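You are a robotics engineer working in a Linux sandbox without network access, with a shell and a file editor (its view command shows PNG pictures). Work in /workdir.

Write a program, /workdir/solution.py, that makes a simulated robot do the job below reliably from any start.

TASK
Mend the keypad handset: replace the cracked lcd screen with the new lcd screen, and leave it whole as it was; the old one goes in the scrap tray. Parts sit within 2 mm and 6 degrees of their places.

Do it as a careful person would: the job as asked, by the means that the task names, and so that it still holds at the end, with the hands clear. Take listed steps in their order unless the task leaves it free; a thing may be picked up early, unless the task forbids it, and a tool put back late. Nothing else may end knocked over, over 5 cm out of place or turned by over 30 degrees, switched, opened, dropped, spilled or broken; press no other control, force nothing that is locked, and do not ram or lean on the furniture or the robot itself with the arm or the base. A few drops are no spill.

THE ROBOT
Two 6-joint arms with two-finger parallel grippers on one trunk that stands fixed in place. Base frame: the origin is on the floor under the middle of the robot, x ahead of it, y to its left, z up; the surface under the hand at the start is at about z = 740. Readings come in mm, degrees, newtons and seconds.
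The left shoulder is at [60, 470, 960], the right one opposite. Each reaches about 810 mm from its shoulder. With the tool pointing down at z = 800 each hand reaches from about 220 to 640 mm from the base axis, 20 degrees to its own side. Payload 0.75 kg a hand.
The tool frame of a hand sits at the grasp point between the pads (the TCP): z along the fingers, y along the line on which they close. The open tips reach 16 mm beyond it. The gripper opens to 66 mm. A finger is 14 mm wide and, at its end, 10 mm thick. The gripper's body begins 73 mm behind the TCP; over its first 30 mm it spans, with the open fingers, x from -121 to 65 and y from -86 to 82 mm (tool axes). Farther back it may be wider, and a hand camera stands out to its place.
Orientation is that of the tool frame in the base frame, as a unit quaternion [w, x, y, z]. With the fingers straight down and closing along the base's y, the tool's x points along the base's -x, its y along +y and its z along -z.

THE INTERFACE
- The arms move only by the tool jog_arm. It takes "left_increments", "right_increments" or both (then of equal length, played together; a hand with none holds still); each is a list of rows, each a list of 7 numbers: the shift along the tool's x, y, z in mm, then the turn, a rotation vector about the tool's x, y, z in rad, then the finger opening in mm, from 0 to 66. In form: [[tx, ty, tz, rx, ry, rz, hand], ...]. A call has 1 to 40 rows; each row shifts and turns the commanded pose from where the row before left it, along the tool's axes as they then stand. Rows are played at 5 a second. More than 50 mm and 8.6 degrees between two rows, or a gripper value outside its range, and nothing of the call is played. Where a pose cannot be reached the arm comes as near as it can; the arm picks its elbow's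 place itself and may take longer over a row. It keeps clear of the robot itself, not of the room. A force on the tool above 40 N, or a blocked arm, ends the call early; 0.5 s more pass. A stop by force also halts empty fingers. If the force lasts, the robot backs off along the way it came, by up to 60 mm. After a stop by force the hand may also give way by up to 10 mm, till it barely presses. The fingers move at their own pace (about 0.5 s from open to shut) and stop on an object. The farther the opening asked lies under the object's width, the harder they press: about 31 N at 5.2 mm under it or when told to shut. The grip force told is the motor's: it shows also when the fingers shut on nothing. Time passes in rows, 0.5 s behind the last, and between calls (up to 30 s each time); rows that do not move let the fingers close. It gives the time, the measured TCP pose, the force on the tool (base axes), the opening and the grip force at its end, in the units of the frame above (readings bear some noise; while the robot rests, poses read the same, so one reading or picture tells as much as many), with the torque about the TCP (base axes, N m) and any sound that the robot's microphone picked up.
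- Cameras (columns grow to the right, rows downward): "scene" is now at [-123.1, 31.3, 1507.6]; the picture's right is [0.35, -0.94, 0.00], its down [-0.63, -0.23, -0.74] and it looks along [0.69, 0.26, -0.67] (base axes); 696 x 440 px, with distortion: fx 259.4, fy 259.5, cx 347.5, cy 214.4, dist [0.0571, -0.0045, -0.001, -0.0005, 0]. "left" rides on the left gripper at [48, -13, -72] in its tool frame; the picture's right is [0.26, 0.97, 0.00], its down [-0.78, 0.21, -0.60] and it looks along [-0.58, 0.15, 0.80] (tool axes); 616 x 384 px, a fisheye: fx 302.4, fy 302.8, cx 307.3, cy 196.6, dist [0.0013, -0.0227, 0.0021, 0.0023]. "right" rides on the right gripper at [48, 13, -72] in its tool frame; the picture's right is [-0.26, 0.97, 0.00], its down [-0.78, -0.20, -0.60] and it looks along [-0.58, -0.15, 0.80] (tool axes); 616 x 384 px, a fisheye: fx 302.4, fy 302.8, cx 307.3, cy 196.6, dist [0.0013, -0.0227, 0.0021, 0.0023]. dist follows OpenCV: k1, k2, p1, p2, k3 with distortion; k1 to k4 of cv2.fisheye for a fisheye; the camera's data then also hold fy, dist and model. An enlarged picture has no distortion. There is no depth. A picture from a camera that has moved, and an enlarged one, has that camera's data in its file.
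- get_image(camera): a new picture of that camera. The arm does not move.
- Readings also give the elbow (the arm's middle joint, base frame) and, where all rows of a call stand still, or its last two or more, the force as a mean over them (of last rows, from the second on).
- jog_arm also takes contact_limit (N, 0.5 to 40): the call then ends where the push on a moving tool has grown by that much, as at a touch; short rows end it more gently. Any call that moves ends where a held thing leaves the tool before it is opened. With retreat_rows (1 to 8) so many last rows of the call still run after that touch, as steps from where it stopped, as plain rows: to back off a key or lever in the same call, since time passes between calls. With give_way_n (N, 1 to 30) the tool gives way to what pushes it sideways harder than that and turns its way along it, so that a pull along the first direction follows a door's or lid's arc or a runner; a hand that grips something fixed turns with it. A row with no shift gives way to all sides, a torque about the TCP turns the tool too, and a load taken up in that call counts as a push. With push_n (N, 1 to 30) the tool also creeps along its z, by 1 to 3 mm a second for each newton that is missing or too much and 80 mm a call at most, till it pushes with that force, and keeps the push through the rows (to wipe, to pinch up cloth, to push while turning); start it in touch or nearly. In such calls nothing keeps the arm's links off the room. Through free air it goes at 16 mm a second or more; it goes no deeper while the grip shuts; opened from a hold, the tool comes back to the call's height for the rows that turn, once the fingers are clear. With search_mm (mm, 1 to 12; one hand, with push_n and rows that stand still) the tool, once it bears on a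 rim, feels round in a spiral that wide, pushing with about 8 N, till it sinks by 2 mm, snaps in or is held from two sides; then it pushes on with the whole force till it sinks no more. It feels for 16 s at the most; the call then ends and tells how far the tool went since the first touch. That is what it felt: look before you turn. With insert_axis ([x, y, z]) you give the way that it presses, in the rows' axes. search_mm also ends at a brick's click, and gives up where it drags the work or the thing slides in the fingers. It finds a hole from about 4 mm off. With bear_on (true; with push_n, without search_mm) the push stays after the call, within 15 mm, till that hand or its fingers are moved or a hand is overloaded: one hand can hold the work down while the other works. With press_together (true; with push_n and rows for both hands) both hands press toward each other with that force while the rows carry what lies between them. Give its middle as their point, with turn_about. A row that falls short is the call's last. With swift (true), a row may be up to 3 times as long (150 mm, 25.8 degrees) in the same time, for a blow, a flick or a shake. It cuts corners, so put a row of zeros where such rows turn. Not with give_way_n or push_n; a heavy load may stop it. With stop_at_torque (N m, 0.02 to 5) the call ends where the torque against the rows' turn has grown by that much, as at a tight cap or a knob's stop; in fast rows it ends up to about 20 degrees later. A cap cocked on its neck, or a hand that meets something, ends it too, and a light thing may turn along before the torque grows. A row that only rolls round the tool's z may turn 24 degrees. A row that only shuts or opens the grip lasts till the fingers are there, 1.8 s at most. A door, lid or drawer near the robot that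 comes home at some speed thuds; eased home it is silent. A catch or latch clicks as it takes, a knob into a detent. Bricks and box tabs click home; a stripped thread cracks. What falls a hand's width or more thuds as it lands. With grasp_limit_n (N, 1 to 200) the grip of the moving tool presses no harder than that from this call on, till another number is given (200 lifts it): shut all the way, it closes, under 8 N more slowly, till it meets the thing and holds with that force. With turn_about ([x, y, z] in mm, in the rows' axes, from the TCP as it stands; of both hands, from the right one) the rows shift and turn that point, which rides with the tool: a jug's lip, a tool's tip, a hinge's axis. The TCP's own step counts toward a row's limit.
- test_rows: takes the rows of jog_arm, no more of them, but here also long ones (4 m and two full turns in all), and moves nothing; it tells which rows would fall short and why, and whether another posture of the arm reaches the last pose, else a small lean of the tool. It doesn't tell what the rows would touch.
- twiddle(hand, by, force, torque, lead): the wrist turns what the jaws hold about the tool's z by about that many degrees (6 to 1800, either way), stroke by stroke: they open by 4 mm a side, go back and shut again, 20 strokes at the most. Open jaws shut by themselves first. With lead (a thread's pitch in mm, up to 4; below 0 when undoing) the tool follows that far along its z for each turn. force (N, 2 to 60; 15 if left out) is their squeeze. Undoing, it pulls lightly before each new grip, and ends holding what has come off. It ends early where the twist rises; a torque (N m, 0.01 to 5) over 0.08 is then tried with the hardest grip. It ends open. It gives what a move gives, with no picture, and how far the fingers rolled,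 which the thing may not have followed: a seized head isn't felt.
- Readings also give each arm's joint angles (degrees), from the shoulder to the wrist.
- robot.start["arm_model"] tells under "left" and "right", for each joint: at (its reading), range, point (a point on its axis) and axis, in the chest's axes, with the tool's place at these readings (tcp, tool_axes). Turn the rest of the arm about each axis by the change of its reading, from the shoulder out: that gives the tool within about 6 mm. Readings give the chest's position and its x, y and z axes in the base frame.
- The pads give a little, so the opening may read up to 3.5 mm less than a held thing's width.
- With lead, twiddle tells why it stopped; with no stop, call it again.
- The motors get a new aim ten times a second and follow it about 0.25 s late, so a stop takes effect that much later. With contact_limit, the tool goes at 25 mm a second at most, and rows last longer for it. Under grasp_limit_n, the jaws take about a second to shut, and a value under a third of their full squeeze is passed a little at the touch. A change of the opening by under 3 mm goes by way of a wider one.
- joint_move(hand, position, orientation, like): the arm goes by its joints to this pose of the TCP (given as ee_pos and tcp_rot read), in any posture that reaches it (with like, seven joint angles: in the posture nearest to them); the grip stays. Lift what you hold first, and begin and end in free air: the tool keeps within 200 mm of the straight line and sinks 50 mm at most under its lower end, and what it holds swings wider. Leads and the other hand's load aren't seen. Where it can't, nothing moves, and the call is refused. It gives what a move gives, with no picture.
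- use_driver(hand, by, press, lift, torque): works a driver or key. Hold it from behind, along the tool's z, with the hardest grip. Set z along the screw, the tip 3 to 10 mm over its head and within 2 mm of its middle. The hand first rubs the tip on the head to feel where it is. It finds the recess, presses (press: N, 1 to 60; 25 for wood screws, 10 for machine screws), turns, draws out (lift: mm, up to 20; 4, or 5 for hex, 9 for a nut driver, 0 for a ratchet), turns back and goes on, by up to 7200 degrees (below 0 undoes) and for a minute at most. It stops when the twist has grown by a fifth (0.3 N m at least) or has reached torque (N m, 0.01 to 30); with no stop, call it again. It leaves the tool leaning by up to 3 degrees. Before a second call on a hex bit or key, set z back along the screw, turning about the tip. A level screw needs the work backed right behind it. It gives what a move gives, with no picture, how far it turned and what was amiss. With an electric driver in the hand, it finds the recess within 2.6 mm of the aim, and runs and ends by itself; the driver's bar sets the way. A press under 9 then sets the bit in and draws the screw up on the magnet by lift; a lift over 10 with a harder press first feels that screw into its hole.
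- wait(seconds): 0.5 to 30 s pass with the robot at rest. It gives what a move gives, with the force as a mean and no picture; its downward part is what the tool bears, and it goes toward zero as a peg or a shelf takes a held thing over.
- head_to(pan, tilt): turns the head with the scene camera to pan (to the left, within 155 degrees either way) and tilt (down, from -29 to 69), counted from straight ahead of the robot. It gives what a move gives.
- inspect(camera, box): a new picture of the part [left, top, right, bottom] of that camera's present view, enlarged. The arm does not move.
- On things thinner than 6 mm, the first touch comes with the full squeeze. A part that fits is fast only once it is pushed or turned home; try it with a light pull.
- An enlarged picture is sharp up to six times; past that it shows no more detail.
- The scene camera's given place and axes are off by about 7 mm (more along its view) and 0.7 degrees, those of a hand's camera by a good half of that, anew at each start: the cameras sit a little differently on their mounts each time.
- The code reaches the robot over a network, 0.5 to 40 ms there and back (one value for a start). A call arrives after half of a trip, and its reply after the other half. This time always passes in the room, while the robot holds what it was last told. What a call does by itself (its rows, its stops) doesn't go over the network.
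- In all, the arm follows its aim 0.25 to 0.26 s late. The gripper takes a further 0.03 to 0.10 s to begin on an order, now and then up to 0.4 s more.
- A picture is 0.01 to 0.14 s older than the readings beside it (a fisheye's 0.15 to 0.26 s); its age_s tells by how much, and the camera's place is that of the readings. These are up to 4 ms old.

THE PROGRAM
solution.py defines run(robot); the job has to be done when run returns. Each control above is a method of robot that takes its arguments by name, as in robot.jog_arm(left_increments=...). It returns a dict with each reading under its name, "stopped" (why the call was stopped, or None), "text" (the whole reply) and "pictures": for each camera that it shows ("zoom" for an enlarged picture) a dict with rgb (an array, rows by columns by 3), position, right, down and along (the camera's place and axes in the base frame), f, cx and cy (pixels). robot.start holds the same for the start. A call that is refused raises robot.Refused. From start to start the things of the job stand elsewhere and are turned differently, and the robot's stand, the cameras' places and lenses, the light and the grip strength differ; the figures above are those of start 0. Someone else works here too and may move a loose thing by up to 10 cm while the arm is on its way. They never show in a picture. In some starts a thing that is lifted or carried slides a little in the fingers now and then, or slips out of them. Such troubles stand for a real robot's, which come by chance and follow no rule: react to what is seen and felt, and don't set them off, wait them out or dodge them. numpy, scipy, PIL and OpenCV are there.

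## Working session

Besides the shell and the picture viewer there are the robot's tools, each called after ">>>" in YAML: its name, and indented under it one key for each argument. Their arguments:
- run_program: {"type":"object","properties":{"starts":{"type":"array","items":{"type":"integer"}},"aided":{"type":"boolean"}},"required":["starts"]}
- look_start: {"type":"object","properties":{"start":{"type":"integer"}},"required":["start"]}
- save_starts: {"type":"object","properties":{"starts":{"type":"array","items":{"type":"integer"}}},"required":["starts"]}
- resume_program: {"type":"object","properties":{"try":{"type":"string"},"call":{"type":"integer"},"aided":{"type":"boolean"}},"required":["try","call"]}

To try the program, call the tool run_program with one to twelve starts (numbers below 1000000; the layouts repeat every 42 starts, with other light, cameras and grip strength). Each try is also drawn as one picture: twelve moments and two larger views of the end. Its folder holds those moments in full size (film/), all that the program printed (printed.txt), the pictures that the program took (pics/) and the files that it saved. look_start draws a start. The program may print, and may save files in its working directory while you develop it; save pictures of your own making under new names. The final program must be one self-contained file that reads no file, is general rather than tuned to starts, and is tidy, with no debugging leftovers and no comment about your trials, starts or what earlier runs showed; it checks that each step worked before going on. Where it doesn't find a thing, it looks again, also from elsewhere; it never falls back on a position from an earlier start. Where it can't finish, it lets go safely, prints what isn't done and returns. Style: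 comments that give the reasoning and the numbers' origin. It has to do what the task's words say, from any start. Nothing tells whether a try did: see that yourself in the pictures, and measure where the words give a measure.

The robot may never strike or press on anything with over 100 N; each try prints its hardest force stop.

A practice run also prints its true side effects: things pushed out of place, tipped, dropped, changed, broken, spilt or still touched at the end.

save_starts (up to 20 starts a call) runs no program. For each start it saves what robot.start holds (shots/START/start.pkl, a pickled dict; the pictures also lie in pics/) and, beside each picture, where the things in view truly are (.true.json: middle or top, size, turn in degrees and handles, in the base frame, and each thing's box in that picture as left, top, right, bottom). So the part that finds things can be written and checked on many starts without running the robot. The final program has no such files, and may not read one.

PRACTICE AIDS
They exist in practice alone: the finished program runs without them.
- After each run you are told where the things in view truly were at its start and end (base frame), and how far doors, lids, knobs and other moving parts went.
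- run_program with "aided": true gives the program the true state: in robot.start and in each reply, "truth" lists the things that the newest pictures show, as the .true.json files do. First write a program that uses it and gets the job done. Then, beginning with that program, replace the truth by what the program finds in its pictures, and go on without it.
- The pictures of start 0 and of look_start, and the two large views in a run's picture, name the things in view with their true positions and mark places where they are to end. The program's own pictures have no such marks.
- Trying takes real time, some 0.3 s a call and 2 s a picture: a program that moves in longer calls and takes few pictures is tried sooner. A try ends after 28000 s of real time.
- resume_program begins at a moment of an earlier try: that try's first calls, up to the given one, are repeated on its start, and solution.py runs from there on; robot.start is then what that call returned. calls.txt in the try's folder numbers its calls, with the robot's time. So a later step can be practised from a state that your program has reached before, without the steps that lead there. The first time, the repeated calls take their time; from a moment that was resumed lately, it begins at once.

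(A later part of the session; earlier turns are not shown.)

```bash
cd /workdir; ls; ls dev dev/old; wc -l dev/*.py; cat dev/mk.sh; cat dev/core.py
```

```text
dev
pics
runs
shots
solution.py
start0
dev:
an1.py
an2.py
an3.py
an4.py
an5.py
an6.py
an7.py
an8.py
an9.py
ba1.py
ba2.py
ba3.py
ba4.py
ba5.py
ba6.py
ba7.py
ba8.py
base.py
bl.py
calls.py
core.py
devtools.py
drops.py
e1.py
e2.py
e3.py
e4.py
e5.py
e6.py
e7.py
e8.py
hook.py
job.py
kin.py
mk.sh
mont.py
n.sh
off.py
old
reach.py
reach2.py
s.sh
see.py
slides.py
t1.py
t2.py
t3.py
t4.py
things.py
tr.py
trk.py
vis.py
x1.py
x2.py
x3.py

dev/old:
core1.py
core_b.py
core_c.py
core_d.py
job_b.py
job_c.py
job_d.py
things_c.py
things_d.py
    17 dev/an1.py
    14 dev/an2.py
    26 dev/an3.py
     8 dev/an4.py
    21 dev/an5.py
    28 dev/an6.py
    22 dev/an7.py
    13 dev/an8.py
    18 dev/an9.py
    24 dev/ba1.py
    43 dev/ba2.py
    34 dev/ba3.py
     7 dev/ba4.py
    21 dev/ba5.py
     4 dev/ba6.py
    47 dev/ba7.py
    23 dev/ba8.py
    65 dev/base.py
    33 dev/bl.py
     8 dev/calls.py
   543 dev/core.py
    37 dev/devtools.py
    17 dev/drops.py
    52 dev/e1.py
    18 dev/e2.py
    98 dev/e3.py
    22 dev/e4.py
    18 dev/e5.py
    22 dev/e6.py
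    30 dev/e7.py
    13 dev/e8.py
    50 dev/hook.py
   462 dev/job.py
    31 dev/kin.py
    13 dev/mont.py
    53 dev/off.py
    21 dev/reach.py
    15 dev/reach2.py
    16 dev/see.py
    23 dev/slides.py
    12 dev/t1.py
    13 dev/t2.py
    15 dev/t3.py
    15 dev/t4.py
   151 dev/things.py
    13 dev/tr.py
   102 dev/trk.py
    15 dev/vis.py
     7 dev/x1.py
    30 dev/x2.py
    24 dev/x3.py
  2427 total
#!/bin/bash
cd /workdir; cat dev/core.py dev/things.py dev/job.py "$@" > solution.py; python3 -c "import solution"
import cv2
import numpy as np
from scipy.ndimage import gaussian_filter1d
from scipy.spatial.transform import Rotation

inv = np.linalg.inv
norm = np.linalg.norm


class Trouble(Exception):
    """A step could not be done or did not pass its check."""


def note(*words, **things):
    pass


# ---------------------------------------------------------------- poses

def pose(x=0.0, y=0.0, z=0.0, roll=0.0, pitch=0.0, yaw=0.0):
    """A 4 x 4 pose from mm and degrees."""
    T = np.eye(4)
    T[:3, :3] = Rotation.from_euler("xyz", [roll, pitch, yaw], degrees=True).as_matrix()
    T[:3, 3] = x, y, z
    return T


def from_vector(v):
    """A pose from a shift (mm) and a rotation vector (degrees)."""
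    T = np.eye(4)
    T[:3, :3] = Rotation.from_rotvec(v[3:], degrees=True).as_matrix()
    T[:3, 3] = v[:3]
    return T


def to_vector(T):
    return np.r_[T[:3, 3], Rotation.from_matrix(T[:3, :3]).as_rotvec(degrees=True)]


def gap(A, B):
    """Shift and turn that take pose A to pose B, along the axes that both are given in."""
    turn = Rotation.from_matrix(B[:3, :3] @ A[:3, :3].T).as_rotvec(degrees=True)
    return np.r_[B[:3, 3] - A[:3, 3], turn]


def moved(T, v):
    """Pose T shifted and turned about its own origin by v, along the outer axes."""
    M = from_vector(np.r_[v, np.zeros(6 - len(v))])
    M[:3, :3] = M[:3, :3] @ T[:3, :3]
    M[:3, 3] += T[:3, 3]
    return M


def raised(T, dz):
    return moved(T, [0.0, 0.0, dz])


def apply(T, points):
    return np.asarray(points, float) @ T[:3, :3].T + T[:3, 3]


def yaw_of(T):
    return np.degrees(np.arctan2(T[1, 0], T[0, 0]))


def camera_pose(picture):
    T = np.eye(4)
    axes = np.stack([picture["right"], picture["down"], picture["along"]], axis=1)
    T[:3, :3] = Rotation.from_matrix(axes).as_matrix()
    T[:3, 3] = picture["position"]
    return T


# ---------------------------------------------------------------- edges in pictures

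BRIGHT = np.array([1, 1, 1]) / 3.0
RED = np.array([1.0, -0.5, -0.5])
BLUE = np.array([-1.0, 0.0, 1.0])
YELLOW = np.array([0.3, 0.7, -1.0])
ORANGE = np.array([1.0, 0.0, -1.0])
GREEN = np.array([-0.5, 1.0, -0.5])
ANY = np.zeros(3)


def line(a, b, colour, piece=5.0):
    """Edge pieces (start, end, colour) from a to b; the colour is stronger on their left."""
    a, b = np.array(a, float), np.array(b, float)
    count = max(1, int(round(norm(b - a) / piece)))
    ends = a + np.linspace(0, 1, count + 1)[:, None] * (b - a)
    return np.c_[ends[:-1], ends[1:], np.tile(colour, (count, 1))]


def rectangle(x0, x1, y0, y1, z, colour, corner=1.0, piece=5.0, sides="rfln"):
    """The right, far, left and near side of a level rectangle with the colour inside."""
    c = corner
    ends = {"r": ((x0 + c, y0, z), (x1 - c, y0, z)), "f": ((x1, y0 + c, z), (x1, y1 - c, z)),
            "l": ((x1 - c, y1, z), (x0 + c, y1, z)), "n": ((x0, y1 - c, z), (x0, y0 + c, z))}
    return np.vstack([line(*ends[s], colour, piece) for s in sides] + [np.zeros((0, 9))])


def facing(eye, x0, x1, y0, y1):
    """The sides of an upright box whose outer walls show from eye, and the others."""
    shows = {"r": eye[1] < y0, "f": eye[0] > x1, "l": eye[1] > y1, "n": eye[0] < x0}
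    return [s for s in shows if shows[s]], [s for s in shows if not shows[s]]


def pixels(picture, points):
    """Where points given in the camera's axes show in the picture."""
    x, y, z = np.moveaxis(points, -1, 0)
    if picture.get("model") == "fisheye":
        radius = np.maximum(np.hypot(x, y), 1e-9)
        angle = np.arctan2(radius, z)
        scale = angle * np.polyval([*picture["dist"][::-1], 1.0], angle ** 2) / radius
    else:
        scale = 1.0 / np.maximum(z, 1.0)
        if picture.get("model") == "radial":
            k1, k2 = picture["dist"][:2]
            scale = scale * np.polyval([k2, k1, 1.0], np.minimum((x * x + y * y) * scale ** 2, 4.0))
    return np.stack([picture["f"] * x * scale + picture["cx"],
                     picture.get("fy", picture["f"]) * y * scale + picture["cy"]], axis=-1)


def prepare(picture, solids=()):
    """The picture with its colours as numbers and a map of where the view is clear.

    solids: (corners, windows) of things in the way, in the camera's axes; a window is a list of
    outlines, and shows what lies inside all of them."""
    def hull(points):
        spots = np.clip(pixels(picture, points), -20000, 20000).astype(np.int32)
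        return cv2.fillConvexPoly(np.zeros(clear.shape, np.uint8), cv2.convexHull(spots), 1)

    clear = np.pad(np.ones(np.subtract(picture["rgb"].shape[:2], 8), np.float32), 4)
    for corners, windows in solids:
        hidden = hull(corners)
        for outlines in windows:
            hidden &= 1 - np.min([hull(points) for points in outlines], axis=0)
        clear[hidden > 0] = 0
    return {**picture, "colours": picture["rgb"].astype(np.float32), "clear": clear}


def sample(image, spots):
    spots = np.clip(spots, -9, 9999).astype(np.float32)
    return cv2.remap(image, spots[..., 0], spots[..., 1], cv2.INTER_LINEAR, borderMode=cv2.BORDER_REPLICATE)


def piece_pixels(picture, T, edges):
    """Both ends of each piece in the picture, and its normal toward the coloured side."""
    a, b = pixels(picture, apply(T, edges[:, :3])), pixels(picture, apply(T, edges[:, 3:6]))
    along = (b - a) / np.maximum(norm(b - a, axis=1), 1e-6)[:, None]
    return a, b, np.c_[along[:, 1], -along[:, 0]]


def measure_edges(picture, T, edges, reach):
    """For each piece the best edge within reach pixels across it, and whether there is one.

    The edge is chosen on the logarithm of the colours, which ignores shade and colour cast, and
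    placed on the plain colours, where blur spreads it evenly to both sides."""
    a, b, normal = piece_pixels(picture, T, edges)
    across = np.arange(-np.ceil(reach) - 5, np.ceil(reach) + 5.1, 0.5)
    spots = a[:, None] + np.linspace(0.05, 0.95, 9)[None, :, None] * (b - a)[:, None]
    grid = (spots[:, :, None] + across[:, None] * normal[:, None, None]).reshape(-1, len(across), 2)
    profile = sample(picture["colours"], grid).reshape(len(edges), 9, -1, 3).mean(axis=1)
    step = 5 * gaussian_filter1d(np.log(profile + 12), 2.0, axis=1, order=1)
    score = (step * edges[:, None, 6:9]).sum(axis=2)
    unsigned = ~edges[:, 6:9].any(axis=1)
    score[unsigned] = np.abs(step[unsigned]).mean(axis=2)
    peak = np.zeros(score.shape, bool)
    peak[:, 1:-1] = (score[:, 1:-1] >= score[:, :-2]) & (score[:, 1:-1] >= score[:, 2:])
    merit = score * peak * (np.abs(across) <= reach) * np.exp(-0.5 * (across / reach) ** 2)
    clear = sample(picture["clear"], grid).reshape(len(edges), 9, -1).mean(axis=1) > 0.7
    merit *= clear
    rows, best = np.arange(len(edges)), merit.argmax(axis=1)
    found = merit[rows, best] > 0.035
    slope = gaussian_filter1d(profile, 1.6, axis=1, order=1)
    slope = (slope * slope[rows, best][:, None]).sum(axis=2)
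    near = np.clip(best[:, None] + np.arange(-3, 4), 1, len(across) - 2)
    best = near[rows, slope[rows[:, None], near].argmax(axis=1)]
    lo, mid, hi = (slope[rows, best + k] for k in (-1, 0, 1))
    offset = across[best] + np.clip(0.25 * (lo - hi) / np.minimum(lo - 2 * mid + hi, -1e-9), -0.5, 0.5)
    return (a + b) / 2 + offset[:, None] * normal, found, clear[:, len(across) // 2]


def misses(picture, T, edges, spots):
    a, _, normal = piece_pixels(picture, T, edges)
    return ((spots - a) * normal).sum(axis=1)


class Fit:
    """A thing's pose in the camera's axes, and how well its edges bear that out."""

    def __init__(self, T, hits, shown, spread):
        self.T, self.hits, self.shown, self.spread = T, hits, shown, spread
        self.share = hits / max(shown, 1)
        self.signs = 0


def fit_edges(views, guess, slack, reach):
    """Moves the guessed pose till the model's edges lie on those of the pictures.

    views: (picture, edges as a function of the pose) for pictures from one camera place.
    slack: how far the guess may be off, along and about the thing's own axes (mm, degrees).
    reach: the first search width in mm; it narrows to three pixels."""
    slack = np.maximum(np.array(slack, float), 1e-3)
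    widest = max(3.0, reach * views[0][0]["f"] / norm(guess[:3, 3]))
    v = np.zeros(6)
    for width in [*np.geomspace(widest, 3.0, 2 + int(2.5 * np.log(widest / 3))), 3.0]:
        T = guess @ from_vector(v)
        seen = []
        for picture, model in views:
            edges = model(T)
            if len(edges) < 4:
                return Fit(guess, 0, 0, slack)
            spots, found, inside = measure_edges(picture, T, edges, width)
            seen.append((picture, edges[found], spots[found], (inside | found).sum()))

        def errors(u):
            return np.concatenate([misses(p, guess @ from_vector(u), e, s) for p, e, s, _ in seen])

        r = errors(v)
        J = np.stack([(errors(v + 0.01 * d) - r) / 0.01 for d in np.eye(6)], axis=1)
        scale, step = width / 6, np.zeros(6)
        for loosen in (4, 2, 1, 1, 1, 1):
            weight = 1 / ((loosen * scale) ** 2 + (r + J @ step) ** 2)
            weight *= weight * (loosen * scale) ** 2
            H = J.T @ (weight[:, None] * J) + np.diag(slack ** -2)
            step = np.linalg.solve(H, -J.T @ (weight * r) - v / slack ** 2)
        v = v + step
    hits = int((np.abs(errors(v)) < 1.0).sum())
    return Fit(guess @ from_vector(v), hits, sum(s[3] for s in seen), np.sqrt(np.diag(inv(H))))


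def rectify(picture, T, xs, ys, z):
    """The picture redrawn on the level z of frame T (camera's axes); NaN where it shows nothing."""
    points = apply(T, np.stack(np.meshgrid(xs, ys, [z], indexing="ij"), axis=-1)[:, :, 0])
    spots = pixels(picture, points)
    blur = 0.4 * (xs[1] - xs[0]) * picture["f"] / norm(points.mean(axis=(0, 1)))
    clear = np.where(picture["clear"] > 0, np.float32(1), np.float32(0))
    weight = sample(cv2.GaussianBlur(clear, (0, 0), max(blur, 0.3)), spots)[..., None]
    rgb = sample(cv2.GaussianBlur(picture["colours"] * clear[..., None], (0, 0), max(blur, 0.3)), spots)
    return rgb / np.maximum(weight, 1e-3), weight[..., 0] > 0.5


def edge_field(rgb, clear, colour):
    """Vectors up to 1 long across the edges of that colour; for any colour, at twice the angle."""
    gx, gy = np.gradient(np.log(rgb + 12), axis=(0, 1))
    inner = cv2.erode(clear.astype(np.uint8), np.ones((3, 3), np.uint8))[..., None]
    gx, gy = (cv2.GaussianBlur(g * inner, (5, 5), 0.9) for g in (gx, gy))
    if any(colour):
        gx, gy = gx @ np.float32(colour), gy @ np.float32(colour)
        return np.array([gx, gy]) / np.sqrt(gx ** 2 + gy ** 2 + 0.04 ** 2)
    return np.array([gx ** 2 - gy ** 2, 2 * gx * gy]).mean(axis=3) / ((gx ** 2 + gy ** 2).mean(axis=2) + 0.04 ** 2)


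def search(picture, guess, edges, radius, turn, step, count):
    """The likeliest poses within radius mm and turn degrees of the guess, in its own plane."""
    middles = (edges[:, :2] + edges[:, 3:5]) / 2
    normals = np.arctan2(edges[:, 4] - edges[:, 1], edges[:, 3] - edges[:, 0]) + np.pi / 2
    size = norm(middles, axis=1).max()
    n, m = int(radius / step) + 1, int(size / step) + 2
    axis = step * np.arange(-n - m, n + m + 1)
    kinds, kind = np.unique(edges[:, [2, 6, 7, 8]], axis=0, return_inverse=True)
    levels = {z: rectify(picture, guess, axis, axis, z) for z in set(kinds[:, 0])}
    fields = [edge_field(*levels[z], colour) for z, *colour in kinds]
    power = np.where(edges[:, 6:9].any(axis=1), 1, 2)
    best, yaws = np.full((2 * n + 1, 2 * n + 1), -np.inf), np.zeros((2 * n + 1, 2 * n + 1))
    for yaw in np.linspace(-turn, turn, 1 + 2 * int(np.ceil(np.radians(turn) * size / (1.5 * step)))):
        score = np.zeros(best.shape, np.float32)
        cells = np.rint(middles @ pose(yaw=yaw)[:2, :2].T / step).astype(int) + m
        angles = np.float32(power * (normals + np.radians(yaw)))
        for (i, j), nx, ny, k in zip(cells, np.cos(angles), np.sin(angles), kind.ravel()):
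            gx, gy = fields[k][:, i:i + 2 * n + 1, j:j + 2 * n + 1]
            score += nx * gx + ny * gy
        yaws[score > best] = yaw
        best = np.maximum(best, score)
    poses = []
    for _ in range(count):
        i, j = np.unravel_index(best.argmax(), best.shape)
        poses.append(guess @ pose((i - n) * step, (j - n) * step, yaw=yaws[i, j]))
        best[max(i - 2, 0):i + 3, max(j - 2, 0):j + 3] = -np.inf
    return poses


# ---------------------------------------------------------------- the arms

TIP = pose(3.7, 0, 15.0)
FINGER_SKEW = 4.25


def finger_outlines(opening):
    """For each finger: its side, three corners of its tip and the ways of its outline from there."""
    skew = pose(pitch=FINGER_SKEW)
    for side in (-1, 1):
        y = side * (opening / 2 - 0.18)
        yield side, *apply(skew, [(4.9, y, 0), (-4.9, y, 0), (4.9, y + side * 2.46, 0),
                                  (-0.28, side * 0.098, -1), (0.28, side * 0.44, -1)])


def finger_edges(opening):
    """The fingers' outline as their own camera sees it, in the frame of the tips."""
    pieces = []
    for side, near, far, outer, back, out in finger_outlines(opening):
        pieces += [line(0.85 * near + 0.15 * far, 0.15 * near + 0.85 * far, -side * BRIGHT, 2.3),
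                   line(far + 2 * back, far + 40 * back, -side * BRIGHT, 4),
                   line(outer + 2 * out, outer + 28 * out, side * BRIGHT, 3.6)]
    return np.vstack(pieces)


def finger_solids(opening, T):
    return [(apply(T, [near, far, outer, far + 60 * back, outer + 45 * out]), [])
            for _, near, far, outer, back, out in finger_outlines(opening)]


class Chain:
    """Kinematics of one arm, from the joint angles (degrees) to the fingertips."""
    JOINTS = [0, 1, 3, 4, 5, 6]

    def __init__(self, model, chest):
        self.at = np.array(model["at"])[self.JOINTS]
        self.range = np.array(model["range"])[self.JOINTS]
        self.points = np.array(model["point"])[self.JOINTS] + chest
        self.axes = np.array(model["axis"])[self.JOINTS]
        self.axes /= norm(self.axes, axis=1)[:, None]
        tool = np.eye(4)
        tool[:3, :3] = Rotation.from_matrix(np.transpose(model["tool_axes"])).as_matrix()
        tool[:3, 3] = np.add(model["tcp"], chest)
        self.home = tool @ TIP
        self.shoulder = self.points[1]
        self.wrist = apply(inv(self.home), self.points[4])

    def forward(self, q):
        """The tips' pose, and its change for a degree of each joint."""
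        turns = Rotation.from_rotvec(self.axes * (q - self.at)[:, None], degrees=True).as_matrix()
        T, axes, points = np.eye(4), [], []
        for axis, point, turn in zip(self.axes, self.points, turns):
            axes.append(T[:3, :3] @ axis)
            points.append(apply(T, point))
            link = np.eye(4)
            link[:3, :3], link[:3, 3] = turn, point - turn @ point
            T = T @ link
        T = T @ self.home
        return T, np.vstack([np.radians(np.cross(axes, T[:3, 3] - np.array(points)).T), np.transpose(axes)])

    def inverse(self, T, q):
        for _ in range(60):
            at, J = self.forward(q)
            step = np.linalg.solve(J.T @ J + 1e-4 * np.eye(6), J.T @ gap(at, T))
            q = q + step * min(1.0, 10 / max(np.abs(step).max(), 1e-9))
            q[2] = max(q[2], 15.0)
            if np.abs(step).max() < 1e-4:
                break
        return q

    def reaches(self, T, lean):
        """Whether the tips get to T, and 30 mm above it, with the elbow bent and the shoulder off its stop."""
        if norm(apply(raised(T, 30), self.wrist) - self.shoulder) > min(550 + 1.4 * lean, 590):
            return False
        return self.inverse(T, self.at)[1] < self.range[1, 1] - 2.5


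class Arm:
    FRICTION = np.array([0.33, 0.75, 0.45, 0.25, 0.2, 0.3])

    def __init__(self, robot, side):
        self.robot, self.side = robot, side
        start = robot.start
        self.chain = Chain(start["arm_model"][side], np.array(start["chest position"]))
        self.lens = start["pictures"][side]
        self.twist = np.eye(4)
        self.read(start)
        self.command = self.reading
        self.grip = float(np.clip(self.opening, 0, 66))
        self.camera = inv(self.reading) @ camera_pose(self.lens)
        self.calibrated = False
        self.load = None
        self.sounds = ""
        self.sag = np.array([0, -1.0, -0.6, -0.2, 0, 0])
        self.way = np.zeros(6)
        self.landings = 0

    def read(self, reply):
        w, x, y, z = reply[self.side + "_tcp_rot"]
        tool = np.eye(4)
        tool[:3, :3] = Rotation.from_quat([x, y, z, w]).as_matrix()
        tool[:3, 3] = reply[self.side + "_ee_pos"]
        told = np.array(reply[self.side + "_joint angles"])[Chain.JOINTS]
        at, J = self.chain.forward(told)
        weight = np.array([1, 1, 1, 0.6, 0.6, 0.6])
        A = np.vstack([J * weight[:, None], np.eye(6)])
        self.q = told + np.linalg.lstsq(A, np.r_[gap(at, tool @ TIP) * weight, np.zeros(6)], rcond=None)[0]
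        self.reading = self.chain.forward(self.q)[0]
        self.opening = reply[self.side + "_opening"]
        self.force = np.array(reply[self.side + "_force"])

    @property
    def tips(self):
        return self.reading @ self.twist

    @property
    def eye(self):
        return self.tips @ self.camera

    def joints_for(self, tips, near=None):
        return self.chain.inverse(tips @ inv(self.twist), self.q if near is None else near)

    def aim(self, q, way=0.0):
        """The command under which the joints rest at q, or slide to it in the given ways."""
        return self.chain.forward(q + self.sag + way * self.FRICTION)[0]

    def send(self, aims, grip=None, **options):
        """Sends the command through the given poses, one row or more for each."""
        if grip is not None:
            self.grip = float(grip)
        rows, tool = [], self.command @ inv(TIP)
        for aim in aims:
            way = gap(tool, aim @ inv(TIP))
            for left in range(int(max(norm(way[:3]) / 45, norm(way[3:]) / 8)) + 1, 0, -1):
                v = to_vector(inv(tool) @ aim @ inv(TIP)) / left
                shift, turn = np.round(v[:3], 1), np.round(np.radians(v[3:]), 3)
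                tool = tool @ from_vector(np.r_[shift, np.degrees(turn)])
                rows.append([*shift.tolist(), *turn.tolist(), self.grip])
        self.command = tool @ TIP
        for k in range(0, len(rows), 40):
            reply = self.robot.jog_arm(**{self.side + "_increments": rows[k:k + 40]}, **options)
            self.read(reply)
            self.sounds += str(reply.get("heard", ""))
            if reply["stopped"] or "out of reach" in reply["text"]:
                self.command = self.reading
                raise Trouble(f"the {self.side} arm was stopped: {reply['stopped'] or 'out of reach'}")

    def run_joints(self, poses, gain, rest, **options):
        """Drives the tips through the poses, each joint pushed through its friction the way it has to go."""
        path, way, aims = [self.q], np.zeros(6), []
        for T in poses:
            path.append(self.joints_for(T, path[-1]))
            way = np.clip(way + (path[-1] - path[-2]) / 0.1, -1, 1)
            aims += [self.aim(q, way) for q in path[-1 if aims else 0:]]
        self.way = way * (0.3 if rest else 1.0)
        self.send(aims + aims[-1:] + [self.aim(path[-1], self.way)] * (2 * rest), **options)
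        self.sag += gain * np.abs(way) * np.clip(path[-1] - self.q, -1.0, 1.0)

    def move(self, target, step=25.0, free=True, rest=True, **options):
        """Moves the tips straight to target, step mm a row, slower over the last rows."""
        way = gap(self.tips, target)
        count = int(max(norm(way[:3]) / step, norm(way[3:]) / 6)) + 1
        shares = np.r_[1:count, count - np.array([0.5, 0.15, 0, 0] if step > 10 else [0, 0])] / count
        self.run_joints([moved(self.tips, way * share) for share in shares], 0.7 * free, rest, **options)
        self.landings = 0

    def land(self, target, free=True):
        """Comes down on target, always in the same way."""
        radial = outward(self, target)[:3, 0]
        J = self.chain.forward(self.q)[1]
        tilts = [np.r_[0, 0, 0, 1.6 * np.cross(radial, [0, 0, 1]) + roll * radial] for roll in (1.4, -1.4)]
        tilt = max(tilts, key=lambda v: (np.abs(np.linalg.solve(J, v))[[0, 3]] * [3, 1]).min())
        poses = [raised(self.tips, max(target[2, 3] + 12 - self.tips[2, 3], 0))]
        poses += [moved(raised(target, height), share * tilt) for height, share in
                  [(14, 2), (14, 2), (10.5, 1.6), (7.5, 1.25), (5, 0.95), (3, 0.65), (1.5, 0.35), (0, 0)]]
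        self.landings += free
        self.run_joints(poses, free * max(1 / max(self.landings, 1), 0.3), False)
        return gap(target, self.tips)

    def land_within(self, target, sideways, height, tries):
        for _ in range(tries):
            error = self.land(target)
            note("land", error)
            if norm(error[:2]) < sideways and abs(error[2]) < height:
                return True
        return False

    def stir(self, target, depth, size=1.0):
        """Presses down as if to go depth mm farther, while the wrist spirals the tips round target."""
        J = self.chain.forward(self.q)[1]
        step = np.array([0, 1.0, 0.9, 0, 0, 0]) * depth / -J[2, 1]
        step[3:5] = np.linalg.solve(J[:2, 3:5], gap(self.tips, target)[:2]).clip(-0.7, 0.7)
        self.way = np.array([0, 1.0, 0, 0, 0, 0])
        spiral = size * np.r_[np.linspace(0.35, 0.6, 16) * np.exp(1j * np.pi / 4 * np.arange(16)), 0, 0]
        self.send([self.aim(self.q + step + [0, 0, 0, s.real, s.imag, 0], self.way) for s in spiral])

    def ease(self):
        """Takes the pressure off without pulling back."""
        self.send([self.aim(self.q, 0.6 * self.way)] * 2)

    def place(self, q):
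        """Goes by the joints, which also tells exactly what pose is commanded."""
        aim = self.aim(q)
        tool = aim @ inv(TIP)
        x, y, z, w = Rotation.from_matrix(tool[:3, :3]).as_quat().tolist()
        try:
            self.read(self.robot.joint_move(hand=self.side, position=tool[:3, 3].tolist(), orientation=[w, x, y, z],
                                            like=np.insert(q, 2, 0).tolist()))
            self.command = aim
        except self.robot.Refused:
            note("refused")
            pass

    def off(self, target):
        return norm(target[:3, 3] - self.tips[:3, 3])

    def holds(self, part):
        return -3.5 < self.opening - part.width < 0.5

    def set_grip(self, opening, **options):
        self.send([self.command] * 3, opening, **options)

    def photo(self, points, margin=8):
        """An enlarged picture of the hand's camera that holds the given points."""
        spots = pixels(self.lens, apply(inv(self.eye), points))
        size = np.array(self.lens["rgb"].shape[1::-1])
        lo = np.clip(spots.min(axis=0) - margin, [70, 0], size - [170, 100])
        hi = np.clip(spots.max(axis=0) + margin, lo + 100, size - [70, 0])
        return self.robot.inspect(camera=self.side, box=[int(v) for v in (*lo, *hi)])["pictures"]["zoom"]

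    def calibrate(self):
        """Finds the camera's true place from the fingers, seen at two openings."""
        views = []
        for opening in (66, 40):
            self.set_grip(opening)
            edges = finger_edges(self.opening)
            views.append((prepare(self.photo(apply(self.tips, edges[:, :3]), 20)), lambda T, e=edges: e))
        fits = [fit_edges(views, inv(self.camera) @ pose(x, y, 0), [4, 4, 4, 0.3, 0.3, 0.3], 3.0)
                for x in (-4, 0, 4) for y in (-4, 0, 4)]
        best = max(fits, key=lambda f: f.hits)
        if best.share > 0.7:
            self.camera, self.calibrated = inv(best.T), True
        return self.calibrated

    def level_by(self, T):
        """Takes T, a level thing in the camera's axes, to correct the hand's read tilt."""
        up = (self.reading @ self.camera @ T)[:3, 2]
        fix = Rotation.align_vectors([[0, 0, 1.0]], [up])[0].as_matrix()
        self.twist = np.eye(4)
        self.twist[:3, :3] = self.reading[:3, :3].T @ fix @ self.reading[:3, :3]


def outward(arm, T):
    """A level frame at T whose x points away from the arm's shoulder."""
    way = T[:2, 3] - arm.chain.shoulder[:2]
    return pose(*T[:3, 3], yaw=np.degrees(np.arctan2(way[1], way[0])))


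def hand_pose(lean, x=0.0, y=0.0, z=0.0):
    """The tips over a part's frame: closing across it, the fingers leaning ahead along its x."""
    return pose(x, y, z, pitch=180 - lean)
```

```bash
cd /workdir; cat dev/things.py
```

```text
# ---------------------------------------------------------------- the things

TABLE = 740.0


def outline(eye, x, y, top, bottom, colour, corner, piece):
    """The outline of an upright box: top edges, or bottom edges where a wall shows."""
    shown, hidden = facing(eye, -x, x, -y, y)
    sides = [rectangle(-x, x, -y, y, top, colour, corner, piece, hidden)]
    if bottom is not None:
        sides.append(rectangle(-x, x, -y, y, bottom, colour, corner, piece, shown))
    return np.vstack(sides)


def holder_edges(eye):
    return rectangle(-80.3, 80.3, -42, 42, -15.4, BLUE, 3, 8)


def body_edges(eye):
    return np.vstack([rectangle(-56, 56, -23.6, 23.6, -0.7, -BLUE, 9, 8, "lr"),
                      rectangle(-50, -6.15, -20, 20, 1.4, -GREEN, 3, 4, "f")])


def board_edges(eye):
    return rectangle(-85, 85, -64.9, 64.9, -5, BLUE, 12, 8)


def tray_edges(eye):
    return outline(eye, 40, 55, 18, -4, YELLOW, 10, 8)


def front_edges(eye):
    return np.vstack([outline(eye, 57.9, 25.2, 5.8, None, RED, 12, 6),
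                      rectangle(-48.6, -8.3, -18.45, 18.45, 5.8, -RED),
                      rectangle(4.65, 45.05, -16.5, 16.5, 5.8, -RED)])


def bezel_edges(eye):
    return np.vstack([outline(eye, 25.2, 20.3, 5.1, None, ANY, 2, 4),
                      rectangle(-21.5, 21.5, -16.5, 16.5, 5.1, ANY, 2, 4)])


def lcd_edges(eye):
    return np.vstack([outline(eye, 23, 18, 4, None, BRIGHT, 4, 4),
                      rectangle(-18.1, 21.9, -16.5, 16.5, 4, -BRIGHT, 1, 4),
                      rectangle(-23, -19, -12, 12, 4, ORANGE, 0.7, 4, "rfl")])


class Thing:
    """Something known by its edges; pose is where it was last seen, in the base frame."""

    def __init__(self, name, edges, half, level, step):
        self.name, self.edges, self.half, self.level, self.step = name, edges, half, level, step
        self.pose = None

    def model(self, T):
        return self.edges(inv(T)[:3, 3])

    def corners(self, T, margin=0.0):
        x, y = np.add(self.half, margin)
        return apply(T, [(x, y, 0), (x, -y, 0), (-x, y, 0), (-x, -y, 0)])

    def fit(self, picture, guess, slack, reach=2.0):
        return fit_edges([(picture, self.model)], guess, slack, reach)

    def find(self, picture, guess, radius, turn, height=5.0, tilt=2.0, count=3):
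        """The best fit within radius mm and turn degrees of the guess (camera's axes)."""
        poses = search(picture, guess, self.model(guess), radius, turn, self.step, count)
        slack = [2 * self.step, 2 * self.step, height, tilt, tilt, 3.0]
        return max((self.fit(picture, T, slack, 2.5 * self.step) for T in poses), key=lambda f: f.hits + f.signs)


class Phone(Thing):
    """The phone's body in its holder; once learnt, the signs on the keys sharpen its pose."""

    def __init__(self):
        super().__init__("phone holder", self.all_edges, (80, 42), TABLE + 30, 3.0)
        self.closed = True
        self.signs = None

    def all_edges(self, eye):
        return np.vstack([holder_edges(eye), front_edges(eye) if self.closed else body_edges(eye)])

    def fit(self, picture, guess, slack, reach=2.0):
        fit = super().fit(picture, guess, slack, reach)
        if self.signs is None or picture["f"] < 2 * norm(guess[:3, 3]):
            return fit
        views = [(picture, self.model), (picture, lambda T: self.signs)]
        for start in (fit.T, guess, guess @ pose(z=1.5), guess @ pose(z=-1.5)):
            for T in search(picture, start, self.signs, 4.0, 1.0, 0.25, 2):
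                fine = fit_edges(views, T, np.minimum(slack, [1, 1, 1, 0.3, 0.3, 0.5]), 0.5)
                spots, found, _ = measure_edges(picture, fine.T, self.signs, 3.0)
                signs = int((found & (np.abs(misses(picture, fine.T, self.signs, spots)) < 1.0)).sum())
                if signs > max(fit.signs, 0.45 * len(self.signs)):
                    fit.T, fit.spread, fit.signs = fine.T, fine.spread, signs
            if fit.signs > 0.7 * len(self.signs):
                break
        return fit

    def learn_signs(self, picture, T):
        xs, ys = np.arange(-48, -9, 0.1), np.arange(-17, 17, 0.1)
        grey = rectify(picture, T, xs, ys, 7.0)[0].mean(axis=2)
        on_key = (np.abs((xs + 32.1) % 8 - 4) < 2.7)[:, None] & (np.abs((ys + 6.2) % 12.4 - 6.2) < 4)
        white = on_key & (grey > np.percentile(grey[on_key], [30, 99]).mean())
        pieces = []
        for contour in cv2.findContours(white.astype(np.uint8), cv2.RETR_LIST, cv2.CHAIN_APPROX_NONE)[0]:
            points = np.c_[xs[contour[:, 0, 1]], ys[contour[:, 0, 0]], np.full(len(contour), 7.0)]
            pieces += [np.r_[a, b, BRIGHT] for a, b in zip(points[::16], points[8::16]) if norm(a - b) > 0.7]
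        if len(pieces) < 20:
            return
        edges = np.array(pieces)
        spots, found, _ = measure_edges(picture, T, edges, 3.0)
        a, b, _ = piece_pixels(picture, T, edges)
        rays = np.c_[(spots - [picture["cx"], picture["cy"]]) / picture["f"], np.ones(len(edges))] @ T[:3, :3]
        eye = inv(T)[:3, 3]
        shift = eye + rays * ((7.0 - eye[2]) / rays[:, 2:]) - (edges[:, :3] + edges[:, 3:6]) / 2
        edges[:, [0, 1, 3, 4]] += shift[:, [0, 1, 0, 1]]
        self.signs = edges[found]


class Part(Thing):
    """A part of the phone: it lies at pose, or sits at held in the frame of the fingertips."""

    def __init__(self, name, edges, half, heights, windows, seat, rest, grip_height, rim):
        super().__init__(name, edges, half, TABLE + 12, 1.0)
        self.heights, self.windows, self.seat, self.rest = heights, windows, seat, rest
        self.grip_height, self.rim = grip_height, rim
        self.width = 2 * half[1]
        self.held = self.taken = None
        self.site = self.place = None

    def lies_on(self, site, place):
        self.site, self.place, self.pose = site, place, site.pose @ place

    def hand(self, lean):
        corner = 4.9 * np.sin(np.radians(lean - FINGER_SKEW))
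        return hand_pose(lean, corner * 0.8, 0, self.grip_height + corner * 0.7)

    def well_held(self):
        slide = gap(inv(self.taken), inv(self.held))
        return abs(slide[0]) < 12 and abs(slide[2]) < 1.6 and abs(slide[4]) < 8

    def solid(self, T, margin):
        """What the part hides when it is at T, give or take margin mm."""
        def window(x0, x1, y, z):
            return apply(T, [(x, side * (y - margin), z) for x in (x0 + margin, x1 - margin) for side in (-1, 1)])

        corners = np.vstack([self.corners(T @ pose(z=z), margin) for z in self.heights])
        return corners, [[window(x0, x1, y, z) for z in (under, self.heights[1])] for x0, x1, y, under in self.windows]
```

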